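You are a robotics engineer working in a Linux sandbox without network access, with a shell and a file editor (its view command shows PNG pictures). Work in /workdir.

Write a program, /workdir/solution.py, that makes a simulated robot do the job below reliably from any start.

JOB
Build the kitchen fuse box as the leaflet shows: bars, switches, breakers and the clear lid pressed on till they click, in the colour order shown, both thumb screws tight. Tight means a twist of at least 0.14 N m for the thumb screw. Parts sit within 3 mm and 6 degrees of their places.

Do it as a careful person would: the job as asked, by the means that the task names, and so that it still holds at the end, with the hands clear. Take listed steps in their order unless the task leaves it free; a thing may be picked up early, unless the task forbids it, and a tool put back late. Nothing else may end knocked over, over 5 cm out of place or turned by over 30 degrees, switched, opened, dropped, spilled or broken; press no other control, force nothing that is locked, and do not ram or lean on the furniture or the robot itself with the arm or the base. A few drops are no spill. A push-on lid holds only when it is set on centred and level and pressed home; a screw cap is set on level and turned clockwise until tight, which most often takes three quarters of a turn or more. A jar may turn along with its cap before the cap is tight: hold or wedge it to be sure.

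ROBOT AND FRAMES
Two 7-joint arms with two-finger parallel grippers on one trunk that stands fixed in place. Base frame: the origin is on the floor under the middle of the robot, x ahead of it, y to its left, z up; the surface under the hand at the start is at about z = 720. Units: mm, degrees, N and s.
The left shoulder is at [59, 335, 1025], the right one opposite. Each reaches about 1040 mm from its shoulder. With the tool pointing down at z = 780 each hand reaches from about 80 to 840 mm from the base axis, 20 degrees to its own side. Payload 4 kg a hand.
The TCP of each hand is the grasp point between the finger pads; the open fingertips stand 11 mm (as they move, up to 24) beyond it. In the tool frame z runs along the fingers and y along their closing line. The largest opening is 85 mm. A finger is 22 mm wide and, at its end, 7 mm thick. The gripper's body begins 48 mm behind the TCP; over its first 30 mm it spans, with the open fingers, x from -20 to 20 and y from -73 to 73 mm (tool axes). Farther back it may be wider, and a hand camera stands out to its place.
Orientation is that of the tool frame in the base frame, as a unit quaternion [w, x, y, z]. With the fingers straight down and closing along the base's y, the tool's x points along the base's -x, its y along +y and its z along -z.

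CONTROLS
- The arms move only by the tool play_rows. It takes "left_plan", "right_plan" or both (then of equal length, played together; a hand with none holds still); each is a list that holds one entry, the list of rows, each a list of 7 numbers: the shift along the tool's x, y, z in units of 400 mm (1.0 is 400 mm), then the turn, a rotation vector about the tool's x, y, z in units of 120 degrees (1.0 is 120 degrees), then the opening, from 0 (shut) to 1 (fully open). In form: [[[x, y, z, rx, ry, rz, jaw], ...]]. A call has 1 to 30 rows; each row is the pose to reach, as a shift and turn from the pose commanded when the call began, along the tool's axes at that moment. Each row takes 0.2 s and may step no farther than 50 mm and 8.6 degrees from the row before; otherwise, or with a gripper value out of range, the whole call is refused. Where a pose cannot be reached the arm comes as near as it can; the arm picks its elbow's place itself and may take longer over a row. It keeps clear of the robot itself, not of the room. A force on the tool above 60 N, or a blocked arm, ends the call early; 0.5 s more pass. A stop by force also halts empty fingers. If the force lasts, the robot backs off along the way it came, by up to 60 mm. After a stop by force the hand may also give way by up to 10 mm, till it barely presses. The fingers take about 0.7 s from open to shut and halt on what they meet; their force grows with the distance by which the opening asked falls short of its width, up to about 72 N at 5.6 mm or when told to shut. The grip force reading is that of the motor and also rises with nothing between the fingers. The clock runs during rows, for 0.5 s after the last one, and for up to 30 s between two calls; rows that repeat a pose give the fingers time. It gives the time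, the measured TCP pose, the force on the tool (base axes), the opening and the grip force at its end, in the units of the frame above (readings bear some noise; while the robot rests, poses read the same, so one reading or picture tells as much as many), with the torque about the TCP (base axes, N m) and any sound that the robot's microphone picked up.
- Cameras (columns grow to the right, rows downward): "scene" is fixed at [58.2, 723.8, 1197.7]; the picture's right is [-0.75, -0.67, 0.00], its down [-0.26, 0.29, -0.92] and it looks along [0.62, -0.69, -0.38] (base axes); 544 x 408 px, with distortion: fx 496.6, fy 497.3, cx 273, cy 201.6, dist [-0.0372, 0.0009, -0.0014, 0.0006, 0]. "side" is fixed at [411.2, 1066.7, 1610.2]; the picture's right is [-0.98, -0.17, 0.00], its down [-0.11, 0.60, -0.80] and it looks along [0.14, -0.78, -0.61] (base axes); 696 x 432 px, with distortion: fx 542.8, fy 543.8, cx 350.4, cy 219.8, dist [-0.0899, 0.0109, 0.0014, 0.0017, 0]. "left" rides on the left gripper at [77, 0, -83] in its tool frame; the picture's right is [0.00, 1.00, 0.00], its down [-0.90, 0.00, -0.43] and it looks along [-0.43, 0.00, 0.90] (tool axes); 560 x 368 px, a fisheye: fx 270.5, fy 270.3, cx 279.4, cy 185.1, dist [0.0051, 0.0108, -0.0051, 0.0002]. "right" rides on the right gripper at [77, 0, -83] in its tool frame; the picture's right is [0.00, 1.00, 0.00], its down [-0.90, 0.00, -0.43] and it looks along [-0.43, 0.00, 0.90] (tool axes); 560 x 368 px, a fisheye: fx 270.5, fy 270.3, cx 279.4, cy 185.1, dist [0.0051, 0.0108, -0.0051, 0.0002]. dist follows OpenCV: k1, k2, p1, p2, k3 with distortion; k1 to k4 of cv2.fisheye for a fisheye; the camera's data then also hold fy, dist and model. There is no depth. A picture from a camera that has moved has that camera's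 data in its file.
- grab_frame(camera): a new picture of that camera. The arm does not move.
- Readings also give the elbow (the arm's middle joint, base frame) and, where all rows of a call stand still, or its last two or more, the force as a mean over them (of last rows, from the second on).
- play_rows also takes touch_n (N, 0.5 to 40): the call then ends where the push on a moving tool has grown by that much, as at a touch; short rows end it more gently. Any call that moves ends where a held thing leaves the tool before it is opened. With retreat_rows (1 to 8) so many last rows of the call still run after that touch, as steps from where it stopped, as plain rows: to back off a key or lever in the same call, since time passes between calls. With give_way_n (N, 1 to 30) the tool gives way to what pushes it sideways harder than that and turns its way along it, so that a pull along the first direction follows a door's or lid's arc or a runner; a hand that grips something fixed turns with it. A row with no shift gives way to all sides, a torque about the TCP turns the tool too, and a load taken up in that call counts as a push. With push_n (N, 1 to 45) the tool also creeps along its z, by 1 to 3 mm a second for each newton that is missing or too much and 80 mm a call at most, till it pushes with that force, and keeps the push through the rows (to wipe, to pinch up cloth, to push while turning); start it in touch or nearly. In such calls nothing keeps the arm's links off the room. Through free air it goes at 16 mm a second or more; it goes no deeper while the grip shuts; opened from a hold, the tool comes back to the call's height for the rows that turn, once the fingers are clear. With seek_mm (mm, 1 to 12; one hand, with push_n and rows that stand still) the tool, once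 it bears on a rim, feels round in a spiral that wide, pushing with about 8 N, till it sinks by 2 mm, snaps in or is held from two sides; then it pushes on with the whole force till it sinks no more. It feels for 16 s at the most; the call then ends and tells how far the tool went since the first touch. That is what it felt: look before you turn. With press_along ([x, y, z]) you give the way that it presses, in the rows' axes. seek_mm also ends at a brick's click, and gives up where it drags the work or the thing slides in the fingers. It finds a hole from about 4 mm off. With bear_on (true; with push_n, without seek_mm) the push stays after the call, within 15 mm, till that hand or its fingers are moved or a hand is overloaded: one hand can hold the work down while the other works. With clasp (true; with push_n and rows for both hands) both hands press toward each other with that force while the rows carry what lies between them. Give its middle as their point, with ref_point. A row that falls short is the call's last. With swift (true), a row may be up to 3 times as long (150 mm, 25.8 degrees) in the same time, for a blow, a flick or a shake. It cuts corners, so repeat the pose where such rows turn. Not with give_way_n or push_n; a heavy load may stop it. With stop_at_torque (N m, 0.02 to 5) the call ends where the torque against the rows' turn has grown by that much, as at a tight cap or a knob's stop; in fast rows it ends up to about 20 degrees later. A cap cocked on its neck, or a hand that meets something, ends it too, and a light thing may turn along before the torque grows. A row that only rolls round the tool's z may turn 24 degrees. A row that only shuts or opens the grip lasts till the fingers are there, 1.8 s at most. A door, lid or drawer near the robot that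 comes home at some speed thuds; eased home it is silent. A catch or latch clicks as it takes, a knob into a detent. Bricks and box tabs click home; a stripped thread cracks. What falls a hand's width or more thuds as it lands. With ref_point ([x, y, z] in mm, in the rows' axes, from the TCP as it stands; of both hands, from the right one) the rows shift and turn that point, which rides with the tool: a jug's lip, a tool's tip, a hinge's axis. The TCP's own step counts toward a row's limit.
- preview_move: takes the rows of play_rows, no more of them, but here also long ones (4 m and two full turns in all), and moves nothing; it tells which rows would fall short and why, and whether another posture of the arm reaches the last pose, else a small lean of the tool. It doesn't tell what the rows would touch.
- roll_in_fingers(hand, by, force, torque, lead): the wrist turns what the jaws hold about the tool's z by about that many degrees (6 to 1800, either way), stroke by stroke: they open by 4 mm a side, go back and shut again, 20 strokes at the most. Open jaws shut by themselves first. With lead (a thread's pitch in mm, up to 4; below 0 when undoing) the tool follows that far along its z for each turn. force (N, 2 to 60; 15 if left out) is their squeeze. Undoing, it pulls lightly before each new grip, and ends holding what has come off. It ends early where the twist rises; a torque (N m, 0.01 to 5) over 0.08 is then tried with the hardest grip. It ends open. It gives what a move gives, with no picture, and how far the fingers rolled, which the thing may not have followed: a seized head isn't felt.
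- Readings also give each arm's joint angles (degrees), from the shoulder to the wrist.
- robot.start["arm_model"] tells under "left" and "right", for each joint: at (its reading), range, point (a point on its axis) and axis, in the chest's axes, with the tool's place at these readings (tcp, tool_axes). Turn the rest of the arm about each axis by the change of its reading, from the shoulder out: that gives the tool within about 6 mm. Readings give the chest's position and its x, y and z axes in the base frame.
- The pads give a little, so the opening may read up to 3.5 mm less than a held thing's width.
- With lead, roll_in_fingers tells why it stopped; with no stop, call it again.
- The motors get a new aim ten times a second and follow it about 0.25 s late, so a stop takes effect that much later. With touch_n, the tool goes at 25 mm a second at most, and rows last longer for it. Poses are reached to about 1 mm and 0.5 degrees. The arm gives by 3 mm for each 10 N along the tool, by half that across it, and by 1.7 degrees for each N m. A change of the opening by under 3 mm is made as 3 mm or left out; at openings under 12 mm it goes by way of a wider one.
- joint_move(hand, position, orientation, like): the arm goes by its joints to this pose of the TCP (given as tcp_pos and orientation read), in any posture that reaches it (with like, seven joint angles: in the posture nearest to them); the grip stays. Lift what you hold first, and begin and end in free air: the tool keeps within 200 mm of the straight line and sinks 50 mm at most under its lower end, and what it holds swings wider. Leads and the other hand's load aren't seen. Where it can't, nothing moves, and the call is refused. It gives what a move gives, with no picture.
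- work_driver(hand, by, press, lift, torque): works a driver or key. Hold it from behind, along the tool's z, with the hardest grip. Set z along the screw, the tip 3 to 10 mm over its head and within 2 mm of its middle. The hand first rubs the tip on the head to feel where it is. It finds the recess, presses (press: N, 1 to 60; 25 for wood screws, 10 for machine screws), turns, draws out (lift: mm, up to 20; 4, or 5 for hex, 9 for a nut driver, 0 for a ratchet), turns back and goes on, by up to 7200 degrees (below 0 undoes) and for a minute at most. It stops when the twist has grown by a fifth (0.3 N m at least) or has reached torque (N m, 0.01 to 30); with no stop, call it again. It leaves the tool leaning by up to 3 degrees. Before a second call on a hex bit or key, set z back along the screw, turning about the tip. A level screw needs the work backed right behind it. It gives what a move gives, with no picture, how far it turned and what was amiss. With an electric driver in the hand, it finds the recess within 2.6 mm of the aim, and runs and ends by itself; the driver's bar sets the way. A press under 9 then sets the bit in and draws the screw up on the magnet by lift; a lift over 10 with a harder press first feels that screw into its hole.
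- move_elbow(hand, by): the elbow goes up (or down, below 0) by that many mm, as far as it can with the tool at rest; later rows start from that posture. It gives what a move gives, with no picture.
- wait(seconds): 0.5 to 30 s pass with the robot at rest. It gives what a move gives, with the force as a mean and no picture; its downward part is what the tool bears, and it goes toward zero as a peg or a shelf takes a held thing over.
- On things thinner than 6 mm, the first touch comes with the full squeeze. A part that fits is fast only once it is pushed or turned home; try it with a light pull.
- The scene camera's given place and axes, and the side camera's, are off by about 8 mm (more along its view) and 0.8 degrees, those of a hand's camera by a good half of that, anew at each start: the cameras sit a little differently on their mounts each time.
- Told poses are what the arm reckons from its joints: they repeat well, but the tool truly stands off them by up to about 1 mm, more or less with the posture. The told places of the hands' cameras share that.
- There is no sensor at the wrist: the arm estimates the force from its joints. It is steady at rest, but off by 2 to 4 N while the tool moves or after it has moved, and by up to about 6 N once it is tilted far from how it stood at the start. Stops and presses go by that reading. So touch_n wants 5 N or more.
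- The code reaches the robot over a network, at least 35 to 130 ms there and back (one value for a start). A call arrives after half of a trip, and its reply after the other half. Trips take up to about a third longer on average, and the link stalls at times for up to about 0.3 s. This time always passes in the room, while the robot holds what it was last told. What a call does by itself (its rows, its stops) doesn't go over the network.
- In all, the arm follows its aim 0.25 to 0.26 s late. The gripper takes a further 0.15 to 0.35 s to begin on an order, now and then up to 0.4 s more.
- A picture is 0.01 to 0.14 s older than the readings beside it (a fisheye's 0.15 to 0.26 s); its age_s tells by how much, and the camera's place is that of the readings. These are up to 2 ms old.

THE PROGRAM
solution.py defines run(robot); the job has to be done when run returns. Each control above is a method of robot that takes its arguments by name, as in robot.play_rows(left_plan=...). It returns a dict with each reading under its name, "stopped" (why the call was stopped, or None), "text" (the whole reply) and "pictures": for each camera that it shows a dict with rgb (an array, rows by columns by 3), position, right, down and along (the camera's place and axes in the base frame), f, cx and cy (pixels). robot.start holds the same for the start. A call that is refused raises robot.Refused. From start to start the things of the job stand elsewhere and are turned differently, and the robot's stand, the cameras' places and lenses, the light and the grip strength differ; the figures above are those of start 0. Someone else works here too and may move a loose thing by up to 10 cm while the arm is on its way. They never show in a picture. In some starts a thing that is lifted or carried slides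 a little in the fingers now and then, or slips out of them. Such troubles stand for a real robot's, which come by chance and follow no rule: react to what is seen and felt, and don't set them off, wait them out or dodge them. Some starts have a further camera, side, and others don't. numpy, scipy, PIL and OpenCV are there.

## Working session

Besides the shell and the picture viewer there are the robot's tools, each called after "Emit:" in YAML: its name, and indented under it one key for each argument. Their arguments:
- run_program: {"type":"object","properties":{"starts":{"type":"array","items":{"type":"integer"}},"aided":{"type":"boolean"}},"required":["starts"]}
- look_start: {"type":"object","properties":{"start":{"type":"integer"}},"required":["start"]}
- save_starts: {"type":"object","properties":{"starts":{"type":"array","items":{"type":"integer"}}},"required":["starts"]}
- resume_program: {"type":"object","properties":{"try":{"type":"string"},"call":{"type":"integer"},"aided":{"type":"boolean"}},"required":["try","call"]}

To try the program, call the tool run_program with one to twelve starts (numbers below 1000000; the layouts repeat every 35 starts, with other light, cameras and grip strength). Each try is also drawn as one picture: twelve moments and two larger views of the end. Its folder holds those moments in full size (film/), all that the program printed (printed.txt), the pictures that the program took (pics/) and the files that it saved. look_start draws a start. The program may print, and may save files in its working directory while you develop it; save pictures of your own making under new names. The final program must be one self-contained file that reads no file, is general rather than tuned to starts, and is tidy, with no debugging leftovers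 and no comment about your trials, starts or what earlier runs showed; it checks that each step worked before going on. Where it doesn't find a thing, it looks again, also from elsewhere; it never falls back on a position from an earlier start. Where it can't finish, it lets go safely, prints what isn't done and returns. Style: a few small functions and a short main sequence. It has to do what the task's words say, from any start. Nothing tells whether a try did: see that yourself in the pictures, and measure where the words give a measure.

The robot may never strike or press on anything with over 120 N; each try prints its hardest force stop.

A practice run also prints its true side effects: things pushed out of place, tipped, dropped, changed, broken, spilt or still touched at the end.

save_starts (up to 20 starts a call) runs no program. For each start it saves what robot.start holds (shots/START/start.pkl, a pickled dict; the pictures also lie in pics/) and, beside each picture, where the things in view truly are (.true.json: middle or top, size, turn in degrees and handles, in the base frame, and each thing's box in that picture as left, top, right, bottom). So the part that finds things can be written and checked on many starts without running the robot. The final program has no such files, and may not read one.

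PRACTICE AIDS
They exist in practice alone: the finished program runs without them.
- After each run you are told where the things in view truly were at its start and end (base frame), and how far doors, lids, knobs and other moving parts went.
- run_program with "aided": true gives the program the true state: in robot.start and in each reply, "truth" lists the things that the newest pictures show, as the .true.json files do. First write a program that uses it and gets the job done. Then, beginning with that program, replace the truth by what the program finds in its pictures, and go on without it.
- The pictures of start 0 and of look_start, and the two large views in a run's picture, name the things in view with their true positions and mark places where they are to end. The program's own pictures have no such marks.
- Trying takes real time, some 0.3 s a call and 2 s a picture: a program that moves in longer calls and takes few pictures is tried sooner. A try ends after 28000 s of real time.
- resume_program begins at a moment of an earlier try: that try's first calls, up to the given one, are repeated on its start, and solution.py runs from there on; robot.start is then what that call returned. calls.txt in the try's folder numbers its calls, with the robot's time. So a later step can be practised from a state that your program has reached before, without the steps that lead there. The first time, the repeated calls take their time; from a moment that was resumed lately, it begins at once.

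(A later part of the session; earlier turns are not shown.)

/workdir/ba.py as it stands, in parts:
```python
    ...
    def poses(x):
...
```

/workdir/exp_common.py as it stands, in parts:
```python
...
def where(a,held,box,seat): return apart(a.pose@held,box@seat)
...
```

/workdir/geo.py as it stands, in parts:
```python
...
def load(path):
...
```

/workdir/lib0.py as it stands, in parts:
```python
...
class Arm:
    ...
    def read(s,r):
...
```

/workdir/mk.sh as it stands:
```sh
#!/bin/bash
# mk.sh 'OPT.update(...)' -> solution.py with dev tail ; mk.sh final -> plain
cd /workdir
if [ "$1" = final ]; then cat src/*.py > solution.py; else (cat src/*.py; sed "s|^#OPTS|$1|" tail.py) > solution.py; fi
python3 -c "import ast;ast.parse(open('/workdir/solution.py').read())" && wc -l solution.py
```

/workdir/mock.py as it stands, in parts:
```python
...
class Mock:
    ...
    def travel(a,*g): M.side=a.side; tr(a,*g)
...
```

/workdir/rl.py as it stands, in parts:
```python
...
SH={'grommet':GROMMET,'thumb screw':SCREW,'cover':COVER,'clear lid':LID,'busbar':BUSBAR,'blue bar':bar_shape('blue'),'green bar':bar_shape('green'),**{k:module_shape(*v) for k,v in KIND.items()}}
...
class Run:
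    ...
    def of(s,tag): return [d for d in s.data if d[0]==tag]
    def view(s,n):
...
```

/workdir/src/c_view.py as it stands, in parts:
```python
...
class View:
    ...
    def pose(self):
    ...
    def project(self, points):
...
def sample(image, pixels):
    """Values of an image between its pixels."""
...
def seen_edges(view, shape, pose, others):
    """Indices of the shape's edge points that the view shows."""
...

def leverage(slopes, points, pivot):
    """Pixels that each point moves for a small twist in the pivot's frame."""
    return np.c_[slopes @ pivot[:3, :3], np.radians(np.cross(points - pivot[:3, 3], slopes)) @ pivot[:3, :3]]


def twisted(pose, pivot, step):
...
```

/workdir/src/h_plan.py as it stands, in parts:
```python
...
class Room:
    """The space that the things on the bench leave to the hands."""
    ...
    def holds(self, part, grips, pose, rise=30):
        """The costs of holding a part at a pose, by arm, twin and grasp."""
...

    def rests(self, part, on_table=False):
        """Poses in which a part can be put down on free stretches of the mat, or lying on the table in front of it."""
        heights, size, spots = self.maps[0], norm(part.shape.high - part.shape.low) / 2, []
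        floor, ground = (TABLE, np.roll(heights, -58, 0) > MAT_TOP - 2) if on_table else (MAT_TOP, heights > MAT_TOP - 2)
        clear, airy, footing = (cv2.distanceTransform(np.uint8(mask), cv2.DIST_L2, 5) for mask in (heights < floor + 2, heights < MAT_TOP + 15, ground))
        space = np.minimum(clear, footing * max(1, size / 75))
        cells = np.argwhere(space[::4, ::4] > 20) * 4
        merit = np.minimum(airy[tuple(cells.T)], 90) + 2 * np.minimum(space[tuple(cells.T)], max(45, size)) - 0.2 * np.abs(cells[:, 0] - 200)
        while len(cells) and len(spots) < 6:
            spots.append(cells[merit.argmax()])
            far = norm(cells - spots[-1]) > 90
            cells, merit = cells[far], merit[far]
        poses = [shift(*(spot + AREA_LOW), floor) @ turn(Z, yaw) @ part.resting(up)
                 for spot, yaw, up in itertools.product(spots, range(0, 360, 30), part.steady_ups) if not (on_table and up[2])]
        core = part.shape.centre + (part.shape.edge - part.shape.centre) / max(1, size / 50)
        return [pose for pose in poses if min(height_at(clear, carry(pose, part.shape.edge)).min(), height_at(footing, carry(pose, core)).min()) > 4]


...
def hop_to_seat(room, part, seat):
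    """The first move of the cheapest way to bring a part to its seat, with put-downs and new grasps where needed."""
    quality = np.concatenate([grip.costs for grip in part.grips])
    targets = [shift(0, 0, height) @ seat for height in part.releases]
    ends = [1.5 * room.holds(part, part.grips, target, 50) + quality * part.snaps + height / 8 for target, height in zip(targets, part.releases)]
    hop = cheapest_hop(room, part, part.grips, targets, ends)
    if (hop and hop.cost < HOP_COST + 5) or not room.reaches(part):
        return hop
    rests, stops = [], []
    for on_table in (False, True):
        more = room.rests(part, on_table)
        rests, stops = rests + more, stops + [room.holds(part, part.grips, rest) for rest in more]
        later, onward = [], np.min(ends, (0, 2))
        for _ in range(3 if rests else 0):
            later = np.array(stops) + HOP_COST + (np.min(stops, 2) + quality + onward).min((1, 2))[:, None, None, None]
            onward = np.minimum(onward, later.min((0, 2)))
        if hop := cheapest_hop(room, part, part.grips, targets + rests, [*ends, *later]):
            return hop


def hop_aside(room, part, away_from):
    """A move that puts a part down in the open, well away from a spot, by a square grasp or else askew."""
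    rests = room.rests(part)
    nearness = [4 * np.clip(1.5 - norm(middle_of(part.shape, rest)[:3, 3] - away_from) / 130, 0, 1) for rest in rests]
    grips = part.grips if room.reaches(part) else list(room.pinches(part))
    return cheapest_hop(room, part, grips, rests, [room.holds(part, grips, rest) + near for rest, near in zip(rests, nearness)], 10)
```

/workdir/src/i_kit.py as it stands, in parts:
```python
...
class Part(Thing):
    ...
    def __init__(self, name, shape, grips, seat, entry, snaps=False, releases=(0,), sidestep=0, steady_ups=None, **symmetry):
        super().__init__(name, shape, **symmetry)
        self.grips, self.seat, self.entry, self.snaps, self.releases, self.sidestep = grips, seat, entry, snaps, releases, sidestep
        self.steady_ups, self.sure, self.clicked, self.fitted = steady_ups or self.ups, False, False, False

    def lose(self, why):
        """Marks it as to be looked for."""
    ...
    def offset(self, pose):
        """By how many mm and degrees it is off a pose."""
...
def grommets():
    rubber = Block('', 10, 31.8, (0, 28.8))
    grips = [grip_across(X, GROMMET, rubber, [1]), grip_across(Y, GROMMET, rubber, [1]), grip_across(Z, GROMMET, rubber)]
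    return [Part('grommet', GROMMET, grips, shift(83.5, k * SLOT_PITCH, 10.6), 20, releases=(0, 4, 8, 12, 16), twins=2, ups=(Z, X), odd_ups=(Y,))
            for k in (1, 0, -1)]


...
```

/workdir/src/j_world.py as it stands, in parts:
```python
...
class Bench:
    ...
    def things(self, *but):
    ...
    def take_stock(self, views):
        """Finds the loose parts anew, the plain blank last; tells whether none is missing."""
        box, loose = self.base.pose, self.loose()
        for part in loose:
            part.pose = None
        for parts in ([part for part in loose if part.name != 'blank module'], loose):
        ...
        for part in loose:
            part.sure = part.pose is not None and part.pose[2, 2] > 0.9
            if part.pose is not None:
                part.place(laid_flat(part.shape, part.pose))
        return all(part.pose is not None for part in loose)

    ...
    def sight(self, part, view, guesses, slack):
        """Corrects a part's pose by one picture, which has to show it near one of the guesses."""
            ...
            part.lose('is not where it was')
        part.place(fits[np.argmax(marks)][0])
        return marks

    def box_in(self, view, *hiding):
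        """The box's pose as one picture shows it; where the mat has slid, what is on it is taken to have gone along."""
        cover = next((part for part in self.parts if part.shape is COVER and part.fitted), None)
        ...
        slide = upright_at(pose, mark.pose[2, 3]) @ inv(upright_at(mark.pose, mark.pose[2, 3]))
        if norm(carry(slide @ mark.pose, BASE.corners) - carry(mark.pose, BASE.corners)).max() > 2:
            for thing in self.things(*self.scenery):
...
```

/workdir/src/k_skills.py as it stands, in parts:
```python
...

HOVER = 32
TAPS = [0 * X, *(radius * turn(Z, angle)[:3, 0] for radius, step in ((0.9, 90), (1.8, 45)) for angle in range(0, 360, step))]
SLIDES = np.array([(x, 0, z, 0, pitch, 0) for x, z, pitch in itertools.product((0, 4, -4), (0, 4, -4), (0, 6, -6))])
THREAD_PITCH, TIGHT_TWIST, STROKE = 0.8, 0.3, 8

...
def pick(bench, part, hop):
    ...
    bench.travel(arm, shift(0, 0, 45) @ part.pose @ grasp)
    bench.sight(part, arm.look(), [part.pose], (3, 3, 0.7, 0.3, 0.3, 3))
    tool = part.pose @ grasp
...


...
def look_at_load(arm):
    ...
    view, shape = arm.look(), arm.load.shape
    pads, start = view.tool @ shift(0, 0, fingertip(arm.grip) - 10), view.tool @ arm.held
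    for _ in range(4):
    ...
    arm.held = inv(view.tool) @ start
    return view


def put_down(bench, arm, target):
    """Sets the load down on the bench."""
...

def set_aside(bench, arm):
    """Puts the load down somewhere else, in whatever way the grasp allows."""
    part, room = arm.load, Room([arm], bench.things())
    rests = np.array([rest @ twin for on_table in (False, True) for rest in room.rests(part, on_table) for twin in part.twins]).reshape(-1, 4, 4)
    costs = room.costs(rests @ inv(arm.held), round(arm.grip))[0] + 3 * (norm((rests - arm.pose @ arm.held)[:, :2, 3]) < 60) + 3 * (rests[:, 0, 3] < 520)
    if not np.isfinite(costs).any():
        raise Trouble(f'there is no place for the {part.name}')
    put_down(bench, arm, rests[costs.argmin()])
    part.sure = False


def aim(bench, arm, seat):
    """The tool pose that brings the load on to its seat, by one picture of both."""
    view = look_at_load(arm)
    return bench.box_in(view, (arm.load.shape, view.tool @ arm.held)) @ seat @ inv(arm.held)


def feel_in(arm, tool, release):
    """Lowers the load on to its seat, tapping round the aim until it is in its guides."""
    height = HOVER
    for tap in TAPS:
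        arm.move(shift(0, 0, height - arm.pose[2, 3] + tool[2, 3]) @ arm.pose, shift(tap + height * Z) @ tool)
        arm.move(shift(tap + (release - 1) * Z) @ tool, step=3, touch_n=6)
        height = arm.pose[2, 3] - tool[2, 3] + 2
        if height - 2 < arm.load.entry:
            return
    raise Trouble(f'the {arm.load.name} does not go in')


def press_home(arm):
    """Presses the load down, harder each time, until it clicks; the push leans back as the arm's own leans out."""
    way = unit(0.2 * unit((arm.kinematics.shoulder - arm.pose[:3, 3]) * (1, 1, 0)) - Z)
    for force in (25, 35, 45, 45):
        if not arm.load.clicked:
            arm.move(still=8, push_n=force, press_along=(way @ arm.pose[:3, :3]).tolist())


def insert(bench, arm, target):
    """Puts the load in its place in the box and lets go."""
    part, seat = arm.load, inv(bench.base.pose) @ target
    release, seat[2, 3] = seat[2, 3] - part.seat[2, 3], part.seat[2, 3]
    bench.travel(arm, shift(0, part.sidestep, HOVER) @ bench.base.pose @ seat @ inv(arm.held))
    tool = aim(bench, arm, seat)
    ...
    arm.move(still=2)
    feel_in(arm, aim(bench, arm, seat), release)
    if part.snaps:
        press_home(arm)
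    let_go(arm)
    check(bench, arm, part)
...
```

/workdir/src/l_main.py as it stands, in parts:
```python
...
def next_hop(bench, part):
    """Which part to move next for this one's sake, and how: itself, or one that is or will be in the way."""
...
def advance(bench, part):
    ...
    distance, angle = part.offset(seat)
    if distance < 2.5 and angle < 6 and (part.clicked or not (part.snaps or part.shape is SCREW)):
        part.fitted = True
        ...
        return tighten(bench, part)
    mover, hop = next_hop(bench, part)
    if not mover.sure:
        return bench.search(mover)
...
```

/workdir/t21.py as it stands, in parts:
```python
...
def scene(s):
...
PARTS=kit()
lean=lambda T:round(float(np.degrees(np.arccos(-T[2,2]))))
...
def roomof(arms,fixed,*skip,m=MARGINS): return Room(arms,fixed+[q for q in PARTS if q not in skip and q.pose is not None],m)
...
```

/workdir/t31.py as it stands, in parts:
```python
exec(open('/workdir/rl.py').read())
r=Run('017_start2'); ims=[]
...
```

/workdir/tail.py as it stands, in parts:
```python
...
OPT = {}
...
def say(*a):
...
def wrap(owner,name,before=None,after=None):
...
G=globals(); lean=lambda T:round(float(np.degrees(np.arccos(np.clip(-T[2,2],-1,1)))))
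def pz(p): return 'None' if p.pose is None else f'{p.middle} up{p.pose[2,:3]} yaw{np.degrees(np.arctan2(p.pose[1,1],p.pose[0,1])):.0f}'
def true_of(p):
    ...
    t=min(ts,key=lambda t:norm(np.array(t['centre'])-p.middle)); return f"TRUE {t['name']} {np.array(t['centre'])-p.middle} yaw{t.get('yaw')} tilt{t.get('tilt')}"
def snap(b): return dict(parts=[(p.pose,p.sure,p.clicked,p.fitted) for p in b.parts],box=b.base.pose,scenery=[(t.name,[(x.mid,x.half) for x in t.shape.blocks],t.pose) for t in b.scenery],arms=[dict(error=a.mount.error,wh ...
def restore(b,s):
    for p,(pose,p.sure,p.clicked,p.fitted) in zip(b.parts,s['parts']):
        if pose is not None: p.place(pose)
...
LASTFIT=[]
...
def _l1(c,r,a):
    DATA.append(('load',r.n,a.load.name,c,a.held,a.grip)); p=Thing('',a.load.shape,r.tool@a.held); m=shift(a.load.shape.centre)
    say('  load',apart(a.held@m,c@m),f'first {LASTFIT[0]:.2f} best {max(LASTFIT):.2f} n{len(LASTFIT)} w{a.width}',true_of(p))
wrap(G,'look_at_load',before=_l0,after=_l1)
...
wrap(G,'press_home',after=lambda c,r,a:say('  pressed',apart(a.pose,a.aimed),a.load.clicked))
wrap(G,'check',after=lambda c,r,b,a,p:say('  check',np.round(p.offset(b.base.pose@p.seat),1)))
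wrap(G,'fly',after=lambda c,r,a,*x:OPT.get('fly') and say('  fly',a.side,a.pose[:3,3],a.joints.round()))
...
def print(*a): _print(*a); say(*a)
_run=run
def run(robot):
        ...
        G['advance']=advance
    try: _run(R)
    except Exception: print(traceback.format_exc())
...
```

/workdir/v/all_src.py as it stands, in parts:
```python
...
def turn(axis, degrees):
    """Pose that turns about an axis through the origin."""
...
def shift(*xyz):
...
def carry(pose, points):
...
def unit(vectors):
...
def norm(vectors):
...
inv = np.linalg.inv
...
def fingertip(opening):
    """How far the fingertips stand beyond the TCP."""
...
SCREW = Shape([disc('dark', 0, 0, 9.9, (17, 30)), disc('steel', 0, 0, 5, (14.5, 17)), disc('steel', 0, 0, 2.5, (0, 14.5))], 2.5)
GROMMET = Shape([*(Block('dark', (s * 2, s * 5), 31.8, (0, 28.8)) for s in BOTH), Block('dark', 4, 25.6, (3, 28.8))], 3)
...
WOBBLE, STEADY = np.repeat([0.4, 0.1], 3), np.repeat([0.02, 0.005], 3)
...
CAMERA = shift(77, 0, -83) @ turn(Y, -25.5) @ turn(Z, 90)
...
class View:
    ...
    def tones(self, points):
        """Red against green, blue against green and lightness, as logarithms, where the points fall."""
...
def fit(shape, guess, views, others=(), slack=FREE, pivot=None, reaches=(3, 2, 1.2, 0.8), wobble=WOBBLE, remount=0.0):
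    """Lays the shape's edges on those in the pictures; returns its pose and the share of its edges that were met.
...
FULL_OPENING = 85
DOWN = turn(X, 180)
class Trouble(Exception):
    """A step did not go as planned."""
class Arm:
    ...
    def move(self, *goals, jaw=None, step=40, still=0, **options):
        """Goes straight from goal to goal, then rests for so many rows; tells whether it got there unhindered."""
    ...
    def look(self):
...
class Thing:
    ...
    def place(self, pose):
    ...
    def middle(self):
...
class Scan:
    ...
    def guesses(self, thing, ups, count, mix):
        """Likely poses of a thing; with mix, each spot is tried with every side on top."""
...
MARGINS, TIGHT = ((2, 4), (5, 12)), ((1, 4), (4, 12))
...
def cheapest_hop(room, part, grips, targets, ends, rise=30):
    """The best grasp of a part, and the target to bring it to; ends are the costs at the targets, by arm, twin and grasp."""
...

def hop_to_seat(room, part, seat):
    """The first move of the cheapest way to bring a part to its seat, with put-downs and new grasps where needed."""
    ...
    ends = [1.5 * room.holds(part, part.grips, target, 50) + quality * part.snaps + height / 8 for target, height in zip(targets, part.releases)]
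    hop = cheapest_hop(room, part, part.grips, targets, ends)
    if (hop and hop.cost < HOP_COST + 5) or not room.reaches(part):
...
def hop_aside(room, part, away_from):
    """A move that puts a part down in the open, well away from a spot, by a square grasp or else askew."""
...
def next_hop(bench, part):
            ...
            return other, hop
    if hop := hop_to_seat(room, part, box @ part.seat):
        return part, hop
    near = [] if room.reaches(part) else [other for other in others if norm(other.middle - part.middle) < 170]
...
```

View /workdir/v/a.png

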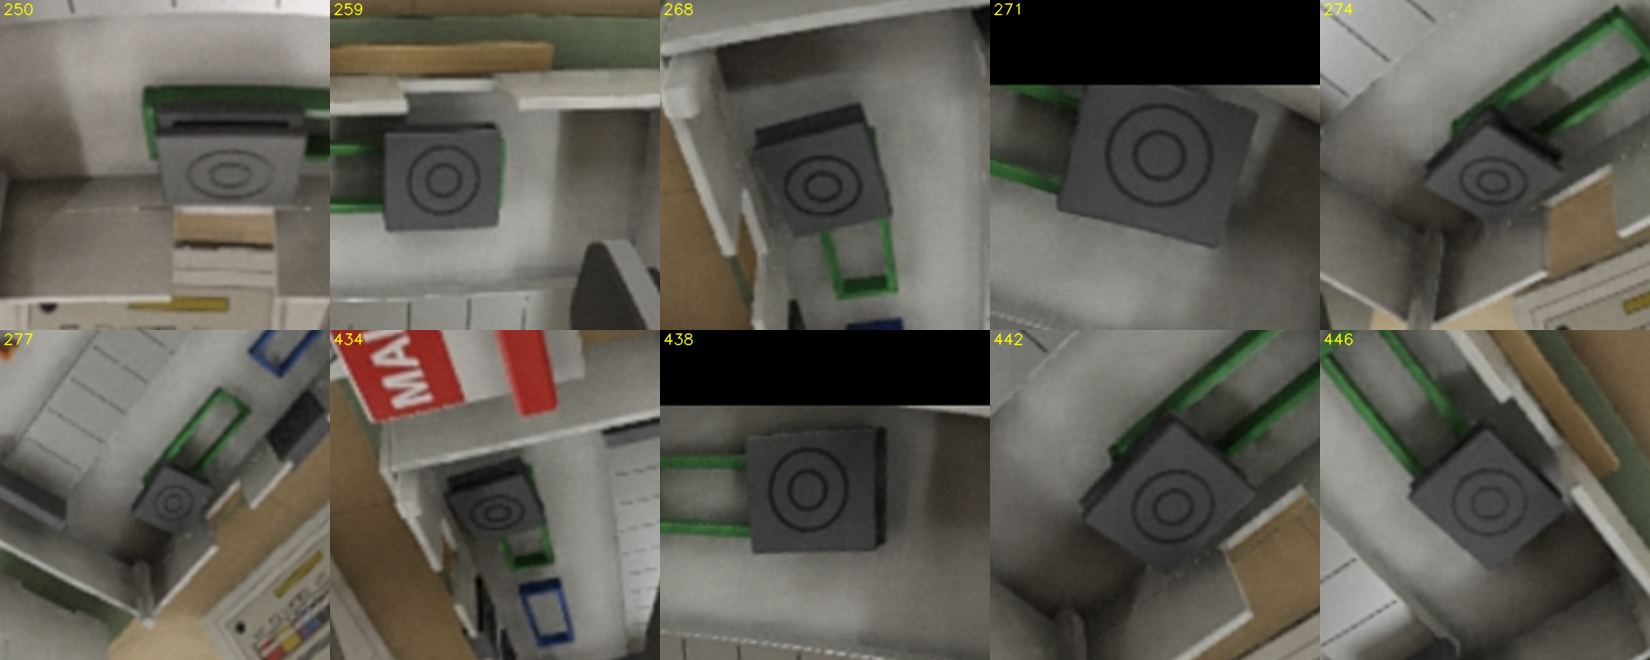

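```bash
cd /workdir && export OMP_NUM_THREADS=1 && python3 - <<'E'
import re
p='src/c_view.py'; s=open(p).read()
s=s.replace('''def leverage(slopes, points, pivot):''','''def edge_marks(view, shape, poses, others=()):
    """For poses near the first: how sharply the picture shows the shape's edges, its outline above all, as a logarithm."""
    seen = seen_edges(view, shape, poses[0], others)
    points, sight = carry(poses, shape.edge[seen]), carry(inv(poses[0]), view.pose[None, :3, 3]) - shape.edge[seen]
    pixels = view.project(points)
    across = unit(view.project(points + shape.edge_along[seen] @ poses[0, :3, :3].T) - pixels)[..., ::-1] * (0.8, -0.8)
    one, other = sample(view.rgb, pixels + across), sample(view.rgb, pixels - across)
    contrast = norm(one - other) / np.sqrt((one + other).mean(-1) / 240 + 0.1)
    inner = (sight * shape.edge_a[seen]).sum(1) * (sight * shape.edge_b[seen]).sum(1) > 0
    groups = 2 * shape.edge_group[seen] + inner
    groups = np.unique(groups)[:, None] == groups
    sizes, floors = groups.sum(1), np.where(groups @ inner, 0.6, 0.1)
    return np.log(contrast / (contrast + 15) @ groups.T / sizes + floors) @ np.sqrt(sizes) / np.sqrt(sizes).sum().clip(1)


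def leverage(slopes, points, pivot):''')
open(p,'w').write(s)
E
cat > t32.py <<'E'
exec(open('/workdir/rl.py').read())
import sys
GRID=np.array([(0,0,0,0,0,0)]+[(x,0,z,0,p,0) for x in np.arange(-10,10.1,1) for z in np.arange(-10,10.1,1) for p in range(-12,13,3)],float)
cases=[]
for name in sys.argv[1:]:
    r=Run(name); prev=None
    for d in r.of('load'):
        _,n,nm,before,after,grip=d
        if prev is not None and np.abs(before-prev[1]).max()<1e-9: before=prev[0]
        prev=(before,after); v=r.view(n); s=SH[nm]; pads=v.tool@shift(0,0,fingertip(grip)-10); start=v.tool@before
        t=time.time(); m=edge_marks(v,s,twisted(start,pads,GRID)); dist=norm(GRID/(1,1,1,1,2,1))
        out=[]
        for lo,hi in ((0,1.6),(1.6,3.1),(3.1,6),(6,20)):
            k=np.flatnonzero((dist>=lo)&(dist<hi)); b=k[m[k].argmax()]; out.append(f'{m[b]:.2f} {GRID[b][[0,2,4]].astype(int)}')
        print(name,n,nm,f'{m[0]:.2f}',' | '.join(out),f'{time.time()-t:.1f}s')
E
python3 t32.py 017_start2 017_start1
```

```text
017_start2 122 grommet -0.16 -0.10 [-1  0  0] | -0.10 [-2  1  3] | -0.11 [-3  3  0] | -0.15 [-5  5  9] 0.1s
017_start2 126 grommet -0.13 -0.06 [-1  0  0] | -0.07 [-2  1  3] | -0.07 [-3  3  0] | -0.10 [-4  2 12] 0.1s
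017_start2 159 grommet -0.33 -0.14 [0 1 0] | -0.14 [-1  2  0] | -0.17 [-3  5  0] | -0.21 [-4  6  0] 0.1s
017_start2 163 grommet -0.23 -0.12 [0 1 0] | -0.09 [-1  2  0] | -0.13 [-2  3  0] | -0.16 [-2  4  9] 0.1s
017_start2 200 grommet -0.19 -0.12 [-1  1  0] | -0.16 [-2  2  0] | -0.19 [-2  2  3] | -0.30 [ -1   3 -12] 0.1s
017_start2 222 grommet -0.50 -0.49 [ 1 -1  0] | -0.44 [-2 -2  0] | 0.04 [2 4 3] | 0.05 [0 5 9] 0.1s
017_start2 226 grommet -0.70 -0.50 [-1 -1  0] | -0.21 [2 0 3] | 0.04 [2 3 6] | 0.04 [0 5 9] 0.1s
017_start1 126 blank module -0.21 -0.17 [-1  1  0] | -0.18 [-1  2  0] | -0.22 [-2  3  0] | -0.22 [-2  7  9] 0.1s
017_start1 130 blank module -0.17 -0.16 [-1  1  0] | -0.16 [-2  2  0] | -0.17 [-2  4  3] | -0.23 [-3  6  3] 0.1s
017_start1 157 cover -0.34 -0.26 [0 1 0] | -0.30 [0 2 0] | -0.41 [ 0 -3 -3] | -0.33 [-9  3  0] 0.4s
017_start1 161 cover -0.33 -0.29 [0 1 0] | -0.32 [0 2 0] | -0.38 [ 0 -3 -3] | -0.39 [-9  3  0] 0.3s
017_start1 202 thumb screw -0.01 -0.01 [0 0 0] | -0.00 [-1  2  0] | 0.01 [-2  3  0] | -0.03 [-3  5 -3] 0.1s
017_start1 218 thumb screw -0.03 -0.03 [0 0 0] | 0.01 [-1  2  0] | -0.02 [-1  3 -3] | -0.04 [-3  6 -3] 0.1s
017_start1 222 thumb screw -0.08 -0.08 [0 0 0] | -0.02 [-1  2  0] | -0.02 [-3  5  0] | -0.04 [-4  6  0] 0.1s
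017_start1 324 thumb screw -0.15 -0.12 [-1  1  0] | -0.13 [-2  2  0] | -0.11 [-3  5  0] | -0.13 [-4  6  0] 0.1s
```

```bash
cd /workdir && export OMP_NUM_THREADS=1 && python3 - <<'E'
def sub(p,a,b):
    s=open(p).read(); assert s.count(a)==1,(p,a,s.count(a)); open(p,'w').write(s.replace(a,b))
k='src/k_skills.py'
sub(k,'''TAPS = [0 * X, *(radius * turn(Z, angle)[:3, 0] for radius, step in ((0.9, 90), (1.8, 45)) for angle in range(0, 360, step))]
SLIDES = np.array([(x, 0, z, 0, pitch, 0) for x, z, pitch in itertools.product((0, 4, -4), (0, 4, -4), (0, 6, -6))])
''','''TAPS = sorted(itertools.product(np.arange(-5, 6), (0, 0.8, -0.8, 1.6, -1.6)), key=lambda tap: np.hypot(tap[0], 2.7 * tap[1]))[:33]
SLIDES = np.array(sorted(itertools.product(range(-10, 11), [0], range(-10, 11), [0], np.linspace(-12, 12, 17), [0]), key=np.linalg.norm))
''')
s=open(k).read(); a=s.index("    pads, start = view.tool @ shift(0, 0, fingertip"); b=s.index("    return view\n",a)
s=s[:a]+'''    pads = view.tool @ shift(0, 0, fingertip(arm.grip) - 10)
    poses = twisted(view.tool @ arm.held, pads, SLIDES)
    pose = poses[(edge_marks(view, shape, poses) - 0.03 * norm(SLIDES * (1, 1, 1, 1, 0.5, 1))).argmax()]
    arm.held = inv(view.tool) @ fit(shape, pose, [view], (), (0.6, 0.6, 0.6, 0.5, 0.8, 0.5), pads, (2, 1.2, 0.8), STEADY)[0]
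'''+s[b:]
a=s.index("def set_aside("); b=s.index("def aim(")
s=s[:a]+'''def set_aside(bench, arm):
    """Puts the load down somewhere else: on a steady side if the grasp allows, else as it is held."""
    part, room, now = arm.load, Room([arm], bench.things()), arm.pose @ arm.held
    for ups, on_table in itertools.product((part.steady_ups, [now[2, :3]]), (False, True)):
        rests = np.array([rest @ twin for rest in room.rests(part, ups, on_table) for twin in part.twins]).reshape(-1, 4, 4)
        costs = room.costs(rests @ inv(arm.held), round(arm.grip))[0] + 3 * (norm((rests - now)[:, :2, 3]) < 60)
        if np.isfinite(costs).any():
            put_down(bench, arm, rests[costs.argmin()])
            part.sure = False
            return
    raise Trouble(f'there is no place for the {part.name}')


def tell_way_up(bench, grommet):
    """Looks along a standing grommet: if its groove is on top, the mat shows through that short of the far corner."""
    over = shift(GROMMET.centre) @ turn(X, 180) @ shift(-GROMMET.centre)
    grommet.place(grommet.pose if grommet.pose[2, 2] > 0 else grommet.pose @ over)
    tools = grommet.pose @ grommet.twins @ turn(Z, 90) @ shift(35, 0, 55) @ DOWN
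    costs = Room(bench.arms, []).costs(tools, FULL_OPENING)
    arm, side = np.unravel_index(costs.argmin(), costs.shape)
    bench.travel(bench.arms[arm], tools[side])
    view = bench.arms[arm].look()
    bench.sight(grommet, view, [grommet.pose], ON_THE_BENCH)
    core = GROMMET.blocks[-1]
    _, back, up = carry(inv(grommet.pose), view.pose[None, :3, 3])[0] - GROMMET.high * Z
    line = [(0, reach * back / up - np.sign(back) * core.half[1], GROMMET.high[2]) for reach in (5.5, 1.5, -2)]
    rubber, probe, mat = view.tones(carry(grommet.pose, np.array(line)))
    grommet.place(grommet.pose @ over if norm(probe - mat) < norm(probe - rubber) else grommet.pose)
    grommet.tumbled = False


'''+s[b:]
a=s.index("def feel_in("); b=s.index("def insert(")
s=s[:a]+'''def feel_in(arm, tool, release):
    """Lowers the load on to its seat, tapping round the aim, mostly along the pads, until it is in its guides."""
    height, across = arm.pose[2, 3] - tool[2, 3], unit(tool[:3, 1] * (1, 1, 0))
    for along, aside in TAPS:
        spot = shift(along * np.cross(across, Z) + aside * across) @ tool
        arm.move(shift(0, 0, height - arm.pose[2, 3] + tool[2, 3]) @ arm.pose, shift(0, 0, height) @ spot)
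        arm.move(shift(0, 0, release - 1) @ spot, step=3, touch_n=6)
        height = arm.pose[2, 3] - tool[2, 3]
        if height < arm.load.entry:
            return height
        height = max(height + 2, arm.load.entry + 4)
    raise Trouble(f'the {arm.load.name} does not go in')


def press_home(arm):
    """Presses the load down, harder each time, until it clicks; the push leans back as the arm's own leans out."""
    way = unit(0.2 * unit((arm.kinematics.shoulder - arm.pose[:3, 3]) * (1, 1, 0)) - Z)
    for force in (25, 35, 45, 45):
        if not arm.load.clicked:
            arm.move(still=8, push_n=force, press_along=(way @ arm.pose[:3, :3]).tolist())
    if not arm.load.clicked:
        raise Trouble(f'the {arm.load.name} does not click')


'''+s[b:]
open(k,'w').write(s)
sub(k,'''    feel_in(arm, aim(bench, arm, seat), release)
    if part.snaps:
        press_home(arm)
''','''    left = feel_in(arm, aim(bench, arm, seat), release) - release
    if part.snaps:
        press_home(arm)
    elif left > 1.5:
        arm.move(shift(0, 0, -left) @ arm.pose, step=3, touch_n=12)
''')
sub(k,"[part.pose], (3, 3, 0.7, 0.3, 0.3, 3))","[part.pose], ON_THE_BENCH)")
sub(k,"HOVER = 32\n","HOVER, ON_THE_BENCH = 33, (3, 3, 0.7, 0.3, 0.3, 3)\n")
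h='src/h_plan.py'
sub(h,"def rests(self, part, on_table=False):","def rests(self, part, ups, on_table=False):")
sub(h,"range(0, 360, 30), part.steady_ups) if not (on_table and up[2])]","range(0, 360, 30), ups) if not (on_table and up[2] > 0.9)]")
sub(h,"room.rests(part, on_table)","room.rests(part, part.steady_ups, on_table)")
sub(h,"rests = room.rests(part)\n","rests = room.rests(part, part.steady_ups)\n")
sub(h,'''    targets = [shift(0, 0, height) @ seat for height in part.releases]
    ends = [1.5 * room.holds(part, part.grips, target, 50) + quality * part.snaps + height / 8 for target, height in zip(targets, part.releases)]
''','''    sights = unit((np.concatenate([grip.tools for grip in part.grips]) @ CAMERA)[:, :3, 3])
    drawbacks = quality * part.snaps + 12 * (1 - sights[:, 2].clip(0) ** 2) ** 4
    targets = [shift(0, 0, height) @ seat for height in part.releases]
    ends = [1.5 * room.holds(part, part.grips, target, 50) + drawbacks + height / 8 for target, height in zip(targets, part.releases)]
''')
sub(h,'''with put-downs and new grasps where needed."""''','''with put-downs and new grasps where needed.

    The last grasp should let the hand's camera look down on the seat.
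    """''')
i='src/i_kit.py'
sub(i,"self.steady_ups, self.sure, self.clicked, self.fitted = steady_ups or self.ups, False, False, False","self.steady_ups = steady_ups or self.ups\n        self.sure = self.tumbled = self.clicked = self.fitted = False")
sub(i,"10.6), 20, releases","10.6), 25.5, releases")
j='src/j_world.py'
sub(j,'''        if part.pose is not None:
            spot, part.pose = part.middle, None
''','''        part.tumbled = True
        if part.pose is not None:
            spot, part.pose = part.middle, None
''')
sub(j,'''        part.place(fits[np.argmax(marks)][0])
        return marks
''','''        part.place(fits[np.argmax(marks)][0])
        if min(part.offset(guess)[0] for guess in guesses[:-1]) > 8:
            part.lose('has moved')
        return marks
''')
sub(j,".max() > 2:",".max() > 3.5:")
l='src/l_main.py'
sub(l,"    if distance < 2.5 and angle < 6 and (part.clicked or not (part.snaps or part.shape is SCREW)):","    if angle < 6 and (distance < 5 and part.clicked if part.snaps or part.shape is SCREW else distance < 3):")
sub(l,"    mover, hop = next_hop(bench, part)\n","    if part.shape is GROMMET and part.tumbled and abs(part.pose[2, 2]) > 0.9:\n        return tell_way_up(bench, part)\n    mover, hop = next_hop(bench, part)\n")
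t='tail.py'
sub(t,"f'first {LASTFIT[0]:.2f} best {max(LASTFIT):.2f} n{len(LASTFIT)} w{a.width}'","f'{LASTFIT[0]:.2f} w{a.width} g{r.tool[2,:3]*-1}'")
sub(t,"wrap(G,'check',","wrap(G,'tell_way_up',after=lambda c,r,b,p:(say('  way up',pz(p),true_of(p)),DATA.append(('wayup',R.n,p.pose))))\nwrap(G,'check',")
sub(t,"(p.pose,p.sure,p.clicked,p.fitted) for p","(p.pose,p.sure,p.clicked,p.fitted,p.tumbled) for p")
sub(t,"(pose,p.sure,p.clicked,p.fitted) in","(pose,p.sure,p.clicked,p.fitted,p.tumbled) in")
E
cat t21.py; cat mock.py | head -50
```

```text
exec(open('/workdir/dev.py').read())
class A: pass
def scene(s):
    box,poses=pickle.load(open(f'v/det{s}.pkl','rb')); st=pickle.load(open(f'shots/{s}/start.pkl','rb')); arms=[]
    for side in('left','right'):
        a=A(); a.side=side; a.kinematics=Kinematics(st,side); arms.append(a)
    box=shift(box[0,3],box[1,3],732)
    fixed=[Thing('mat',MAT,box),Thing('base',BASE,box),Thing('leaflet',LEAFLET,poses[-2]),Thing('s',SURROUNDINGS,box)]
    for h,pose in pickle.load(open(f'v/heap{s}.pkl','rb')): fixed.append(Thing('c',Shape([Block('',2*h[0]-2*i,2*h[1]-2*i,(0,t)) for i,t in((0,70),(25,125))],0),pose))
    for p,pose in zip(PARTS,poses):
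        p.pose=None; p.fitted=False
        if pose is not None: p.place(pose)
    return box,arms,fixed
PARTS=kit()
lean=lambda T:round(float(np.degrees(np.arccos(-T[2,2]))))
def desc(h): return f"{h.arm.side[0].upper()}w{h.width:.0f} {lean(h.start@h.grasp)}>{lean(h.target@h.grasp)}"
def roomof(arms,fixed,*skip,m=MARGINS): return Room(arms,fixed+[q for q in PARTS if q not in skip and q.pose is not None],m)
def next_hop(arms,fixed,box,p):
    room=roomof(arms,fixed,p); h=hop_to_seat(room,p,box@p.seat)
    if h: return p,h
    near=sorted((q for q in PARTS if q is not p and not q.fitted and q.pose is not None and norm(q.middle-p.middle)<170),key=lambda q:norm(q.middle-p.middle))
    if not room.reaches(p):
      for n,q in enumerate(near):
        if roomof(arms,fixed,p,*near[:n+1]).reaches(p):
            h=hop_aside(roomof(arms,fixed,q),q,p.middle)
            if h: return q,h
    return p,hop_aside(roomof(arms,fixed,p,m=TIGHT),p,p.middle)
if __name__=='__main__':
  for s in map(int,sys.argv[1:]):
    box,arms,fixed=scene(s); out=[]; t=time.time()
    for p in PARTS:
        if p.pose is None: out.append(p.name+' MISSING'); p.place(box@p.seat); continue
        if p.name=='cover':
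            for q in PARTS[16:18]:
                if q.middle[0]>box[0,3]+85:
                    h=hop_aside(roomof(arms,fixed,q,m=TIGHT),q,box[:3,3]); out.append('FETCH '+(desc(h)+' %.1f'%h.cost if h else 'NONE'))
                    if h: q.place(h.target)
        hs=[]
        for k in range(7):
            q,h=next_hop(arms,fixed,box,p)
            if not h: hs.append('NONE'); break
            hs.append((q.name[:5]+':')*(q is not p)+desc(h)); q.place(h.target)
            if norm(q.pose[:2,3]-(box@q.seat)[:2,3])<1: break
        if len(hs)>3 or 'NONE' in hs or ':' in ''.join(hs) or (p.name=='cover' and len(hs)>1): out.append(f"{p.name[:7]} "+','.join(hs))
        p.place(box@p.seat); p.fitted=True
    print(s,'%.0fs'%(time.time()-t),' | '.join(out),flush=True)
exec(open('/workdir/dev.py').read())
class Refused(Exception): pass
class Mock:
    Refused=Refused
    def __init__(s,k):
        s.start=pickle.load(open(f'shots/{k}/start.pkl','rb')); s.r=dict(s.start); s.t=0; s.n=0; s.thing=0; s.kin={d:Kinematics(s.start,d) for d in('left','right')}; s.pose={}; s.swings=0; s.strokes=0
        for d in s.kin:
            T=shift(s.r[d+'_tcp_pos']); T[:3,:3]=Rotation.from_quat(np.roll(s.r[d+'_orientation'],-1)).as_matrix(); s.pose[d]=T
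    def put(s,d,T,like=None):
        s.pose[d]=T; s.r[d+'_tcp_pos']=T[:3,3].tolist(); s.r[d+'_orientation']=np.roll(Rotation.from_matrix(T[:3,:3]).as_quat(),1).tolist()
        J=s.kin[d].postures(T)[0]; old=np.array(s.r[d+'_joint angles'] if like is None else like); j=J[np.abs(J-old).sum(1).argmin()]; s.r[d+'_joint angles']=j
        if like is None and np.abs(j-old).max()>90: print('   joint jump',old.round(),j.round())
        if norm(s.kin[d].line(T))>736: print('   span',norm(s.kin[d].line(T)))
    def play_rows(s,**kw):
        d='left' if 'left_plan' in kw else 'right'; rows=np.array(kw[d+'_plan'][0]); s.n+=1; assert len(rows)<=30
        P=np.r_[[s.pose[d]],s.pose[d]@twist(rows[:,:6]*np.repeat([400,120],3))]; st=apart(P[1:],P[:-1])
        assert norm(st[:,:3]).max()<50 and norm(st[:,3:]).max()<8.6,st
        for T in P[1:]: s.put(d,T)
        w=max(rows[-1,6]*85,s.thing if d==s.side else 0); s.t+=.6+np.maximum(.2,norm(st[:,:3])/25*('touch_n' in kw)).sum()+.8*(len(rows)==1 and w!=s.r[d+'_grip_width']); s.r[d+'_grip_width']=w
        s.r['text']='heard: snap' if 'push_n' in kw else ''; s.r['stopped']=None
        if 'stop_at_torque' in kw:
            s.strokes+=1
            if s.strokes%23 in(0,22): s.put(d,P[1],s.r[d+'_joint angles']); s.r['stopped']='torque'
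        return dict(s.r)
    side='left'
    def joint_move(s,hand,position,orientation,like):
        T=shift(position); T[:3,:3]=Rotation.from_quat(np.roll(orientation,-1)).as_matrix(); s.put(hand,T,like); s.t+=2.5; s.swings+=1; s.r['text']=''; return dict(s.r)
    def grab_frame(s,camera):
        p=dict(s.start['pictures'][camera]); C=s.pose[camera]@CAMERA; p.update(position=C[:3,3],right=C[:3,0],down=C[:3,1],along=C[:3,2]); s.pics=getattr(s,'pics',0)+1; return dict(pictures={camera:p})
def survey_(b):
    box,poses=pickle.load(open(f'v/det{K}.pkl','rb')); box=shift(box[0,3],box[1,3],732); list(b.overview((0,0,0))); [list(b.peer(a,box[:3,3],270,CALIBRATION)) for a in b.arms[::-1]]; print('survey',M.t,M.swings)
    b.mat.place(box); b.base.place(box); b.scenery=[Thing('leaflet',LEAFLET,poses[-2]),Thing('s',SURROUNDINGS,box)]
    for p,pose in zip(b.parts,poses): p.place(laid_flat(p.shape,pose)); p.sure=pose[2,2]>.9
Bench.survey=survey_
def search_(b,p):
    arm=min(b.arms,key=lambda arm:norm(arm.kinematics.shoulder-p.middle)); list(b.peer(arm,p.middle,185,ALL_ROUND)); p.sure=True
Bench.search=search_
Bench.sight=lambda b,p,v,g,s:p.place(g[0]) if p.shape is not SCREW or len(g)==1 or M.strokes%23==0 and M.fresh else p.place(g[1])
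Bench.box_in=lambda b,v,*h:b.base.pose
look_at_load=lambda a:a.look()
_pick=pick; _t=tighten
def pick(b,p,h): M.thing,M.side,M.fresh=h.width,h.arm.side,False; print('  hop',p.name,h.arm.side,round(M.t),M.swings) if V else 0; _pick(b,p,h)
def tighten(b,p):
    M.fresh=True; M.thing=19.8; tr=b.travel
    def travel(a,*g): M.side=a.side; tr(a,*g)
    b.travel=travel; _t(b,p); del b.travel
V=len(sys.argv)==2
for K in map(int,sys.argv[1:]):
    M=Mock(K); t=time.time(); run(M); print(K,'sim',round(M.t),'calls',M.n,'pics',M.pics,'swings',M.swings,'cpu',round(time.time()-t),flush=True)
```

```bash
cd /workdir && export OMP_NUM_THREADS=1 && cat > t33.py <<'E'
exec(open('/workdir/t21.py').read().split("if __name__")[0])
def sl(T): return f"{lean(T)}{'' if lean(T)<5 else 'u' if T[2,0]>.1 else 'l' if T[2,0]<-.1 else 's'}"
def desc(h): return f"{h.arm.side[0].upper()}{h.width:.0f}:{sl(h.start@h.grasp)}>{sl(h.target@h.grasp)}"
for s in map(int,sys.argv[1:]):
    box,arms,fixed=scene(s); out=[]; t=time.time(); n=0
    for p in PARTS:
        if p.pose is None: out.append(p.name+' MISSING'); p.place(box@p.seat); continue
        if p.name=='cover':
            for q in PARTS[16:18]:
                if q.middle[0]>box[0,3]+85:
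                    h=hop_aside(roomof(arms,fixed,q,m=TIGHT),q,box[:3,3]); out.append('FETCH '+(desc(h)+' %.1f'%h.cost if h else 'NONE'))
                    if h: q.place(h.target)
        hs=[]; lying=p.pose[2,2]<.9
        for k in range(7):
            q,h=next_hop(arms,fixed,box,p)
            if not h: hs.append('NONE'); break
            hs.append((q.name[:5]+':')*(q is not p)+desc(h)); q.place(h.target); n+=1
            if norm(q.pose[:2,3]-(box@q.seat)[:2,3])<1: break
        out.append(f"{p.name[:4]}{'_'*int(lying)} "+','.join(hs))
        p.place(box@p.seat); p.fitted=True
    print(s,'%.0fs'%(time.time()-t),n,' | '.join(out),flush=True)
E
(timeout 500 python3 t33.py 2 0 1 > v/o1.txt & timeout 500 python3 t33.py 5 6 9 > v/o2.txt; wait); cat v/o1.txt v/o2.txt; python3 - <<'E'
exec(open('/workdir/dev.py').read())
for s in range(35):
    box,poses=pickle.load(open(f'v/det{s}.pkl','rb'))
    print(s,''.join('?' if p is None else '|' if p[2,2]>.9 else '_' for p in poses[:19]),end='   ')
E
```

```text
2 43s 26 grom L32:31u>30u | grom R32:16u>15u | grom_ L29:7l>0,R32:0>0,R32:45l>45u | blue_ R27:15u>15u,L56:60u>30l,L56:30u>30u | gree_ R56:2>0,L56:60u>30l,R56:15u>15u | busb L12:0>0 | main R36:0>0 | eart R45:0>0 | purp R45:0>0 | blue R45:0>0 | blac R45:15u>15u | blac R45:15u>15u | oran R45:15u>15u | gree R45:15u>15u | blan_ L45:60u>30l | cove L12:30u>30u | thum_ R33:7s>8s,R20:30l>60u | thum L20:14u>15u | clea R53:16u>15u
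0 23s 23 grom L32:16u>15u | grom L32:28u>30u | grom R32:6u>15u | blue_ R56:51u>30l,L56:15u>15u | gree_ black:R45:1>0,R56:15u>15l,L56:60u>30l,R56:15u>15u | busb L12:3>0 | main R36:0>0 | eart R45:0>0 | purp R45:15u>15u | blue L45:15u>15u | blac R45:15u>15u | blac L45:15u>15u | oran R45:30u>30u | gree R45:30u>30u | blan R45:30u>30u | cove L12:30u>30u | thum R20:2>0 | thum L20:11u>15u | clea L53:14u>15u
1 46s 25 grom L32:15u>15u | grom L32:13u>15u | grom L32:16u>15u | blue L56:15u>15u | gree_ L56:26s>0,L56:45l>45u,L56:15u>15u | busb L12:2>0 | main R36:15u>15u | eart L45:30u>30u | purp R45:30u>30u | blue L45:0>0 | blac L45:15u>15u | blac R45:0>0,L45:0>0 | oran L45:45u>45u | gree R18:15u>15u,L45:0>0 | blan R18:0>0,L45:0>0 | cove L12:15u>15u | thum_ R20:1>0,L20:45l>45u | thum L20:13u>15u | clea L53:3>0
5 16s 22 grom R32:15u>15u | grom R32:14u>15u | grom R32:13u>15u | blue R56:29u>30u | gree_ R27:1>0,R56:45u>45l,R56:15u>15u | busb R12:1>0 | main R36:0>0 | eart R45:0>0 | purp R45:0>0 | blue R45:0>0 | blac R45:0>0 | blac R45:0>0 | oran R45:0>0 | gree R45:15u>15u | blan R45:15u>15u | cove L12:45u>45u | thum_ R20:1>0,R20:45l>45u | thum L20:12u>15u | clea R53:3>0
6 35s 23 grom L32:16u>15u | grom L32:14u>15u | grom L32:25u>30u | blue_ R56:2>0,L56:60u>30l,L56:15u>15u | gree_ L56:27l>60u,L56:15u>15u | busb L12:2>0 | main R36:15u>15u | eart R45:15u>15u | purp R45:15u>15u | blue L45:15u>15u | blac L45:30u>30u | blac R45:30u>30u | oran R45:30u>30u | gree R45:30u>30u | blan_ L45:43l>60u | cove L12:15u>15u | thum_ R20:5s>0,R20:45l>45u | thum L20:11u>15u | clea L53:4>0
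9 42s 25 grom L32:15u>15u | grom L32:16u>15u | grom R32:32u>30u | blue_ L27:24u>0,R56:45u>45l,R56:30u>30u | gree_ R56:3>15l,L56:45l>45u,L56:15u>15u | busb L12:0>0 | main R36:15u>15u | eart_ R45:30l>60u,L45:15u>15u | purp R45:15u>15u | blue L45:15u>15u | blac L45:30u>30u | blac R45:30u>30u | oran R45:30u>30u | gree R45:30u>30u | blan R18:15u>15u,L45:0>0 | cove L12:15u>15u | thum_ L20:32l>60u | thum L20:13u>15u | clea L53:4>0
0 |||__||||||||||||||   1 ||||_|||||||||||_||   2 ||___|||||||||_|_||   3 |_|__||_||||||_|__|   4 |||__||_||||||||__|   5 ||||_|||||||||||_||   6 |||__|||||||||_|_||   7 ||||_|||||||||||__|   Traceback (most recent call last):
  File "<stdin>", line 3, in <module>
FileNotFoundError: [Errno 2] No such file or directory: 'v/det8.pkl'
```

```bash
cd /workdir && export OMP_NUM_THREADS=1 && cat > ed.py <<'E'
def sub(p,a,b):
    import glob; p=glob.glob(f'/workdir/src/{p}_*.py')[0] if len(p)==1 else p
    s=open(p).read(); assert s.count(a)==1,(p,a,s.count(a)); open(p,'w').write(s.replace(a,b))
def between(p,a,b,new):
    import glob; p=glob.glob(f'/workdir/src/{p}_*.py')[0] if len(p)==1 else p
    s=open(p).read(); i=s.index(a); j=s.index(b,i) if b else len(s); open(p,'w').write(s[:i]+new+s[j:])
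E
python3 - <<'E'
from ed import *
between('h','def hop_to_seat(','    hop = cheapest_hop(room, part, part.grips, targets, ends)','''def hop_towards(room, part, targets):
    """The first move of the cheapest way to bring a part to one of the targets, with put-downs and new grasps where needed.

    Low targets are preferred, and a last grasp at which the hand's camera looks down on the target.
    """
    quality = np.concatenate([grip.costs for grip in part.grips])
    sights = unit((np.concatenate([grip.tools for grip in part.grips]) @ CAMERA)[:, :3, 3])
    drawbacks = quality * part.snaps + 12 * (1 - sights[:, 2].clip(0) ** 2) ** 4
    ends = [1.5 * room.holds(part, part.grips, target, 50) + drawbacks + (target - targets[0])[2, 3] / 8 for target in targets]
''')
sub('l','''    if hop := hop_to_seat(room, part, box @ part.seat):
''','''    seats = [shift(0, 0, height) @ box @ part.seat for height in part.releases]
    if hop := hop_towards(room, part, part.shape is GROMMET and part.tumbled and room.rests(part, [Z]) or seats):
''')
sub('tail.py',"""    try: _run(R)""","""    if 'patience' in OPT:
        adv2=G['advance']; fails=collections.Counter()
        def advance2(b,p):
            if fails[p]>=OPT['patience'] and not any(a.load for a in b.arms): say('GIVING UP',p.name); p.fitted=True; return
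            try: adv2(b,p)
            except Trouble: fails[p]+=1; raise
        G['advance']=advance2
    try: _run(R)""")
sub('t21.py',"h=hop_to_seat(room,p,box@p.seat)","h=hop_towards(room,p,p.shape is GROMMET and p.pose[2,2]<.9 and room.rests(p,[Z]) or [shift(0,0,x)@box@p.seat for x in p.releases])")
E
(timeout 500 python3 t33.py 2 3 | cut -c1-300 & (timeout 500 python3 mock.py 2 1 | tail -5); wait); ./mk.sh "OPT.update(patience=2)"
```

```text
2 50s 27 grom L32:31u>30u | grom R32:16u>15u | grom_ L29:7l>0,R32:0>0,R32:45l>45u,R32:30u>30u | blue_ R27:15u>15u,L56:60u>30l,L56:30u>30u | gree_ R56:2>0,L56:60u>30l,R56:15u>15u | busb L12:0>0 | main R36:0>0 | eart R45:0>0 | purp R45:0>0 | blue R45:0>0 | blac R45:15u>15u | blac R45:15u>15u | oran R4
3 72s 28 grom L32:27u>30u | grom_ R29:0>0,R32:30l>60u,R32:15u>15u | grom R32:12u>15u | blue_ R56:2>0,L56:30l>60u,L56:30u>30u | gree_ R56:42u>45l,R56:15u>15u | busb L12:1>0 | main R36:0>0 | eart_ R49:0>0,L45:45l>45u,R45:0>0 | purp R45:0>0 | blue R45:0>0 | blac R45:15u>15u | blac R45:15u>15u | oran R4
The fuse box is built.
2 sim 1694 calls 866 pics 131 swings 39 cpu 84
survey 172.90000000000003 15
The fuse box is built.
1 sim 1559 calls 815 pics 120 swings 27 cpu 83
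1735 solution.py
```

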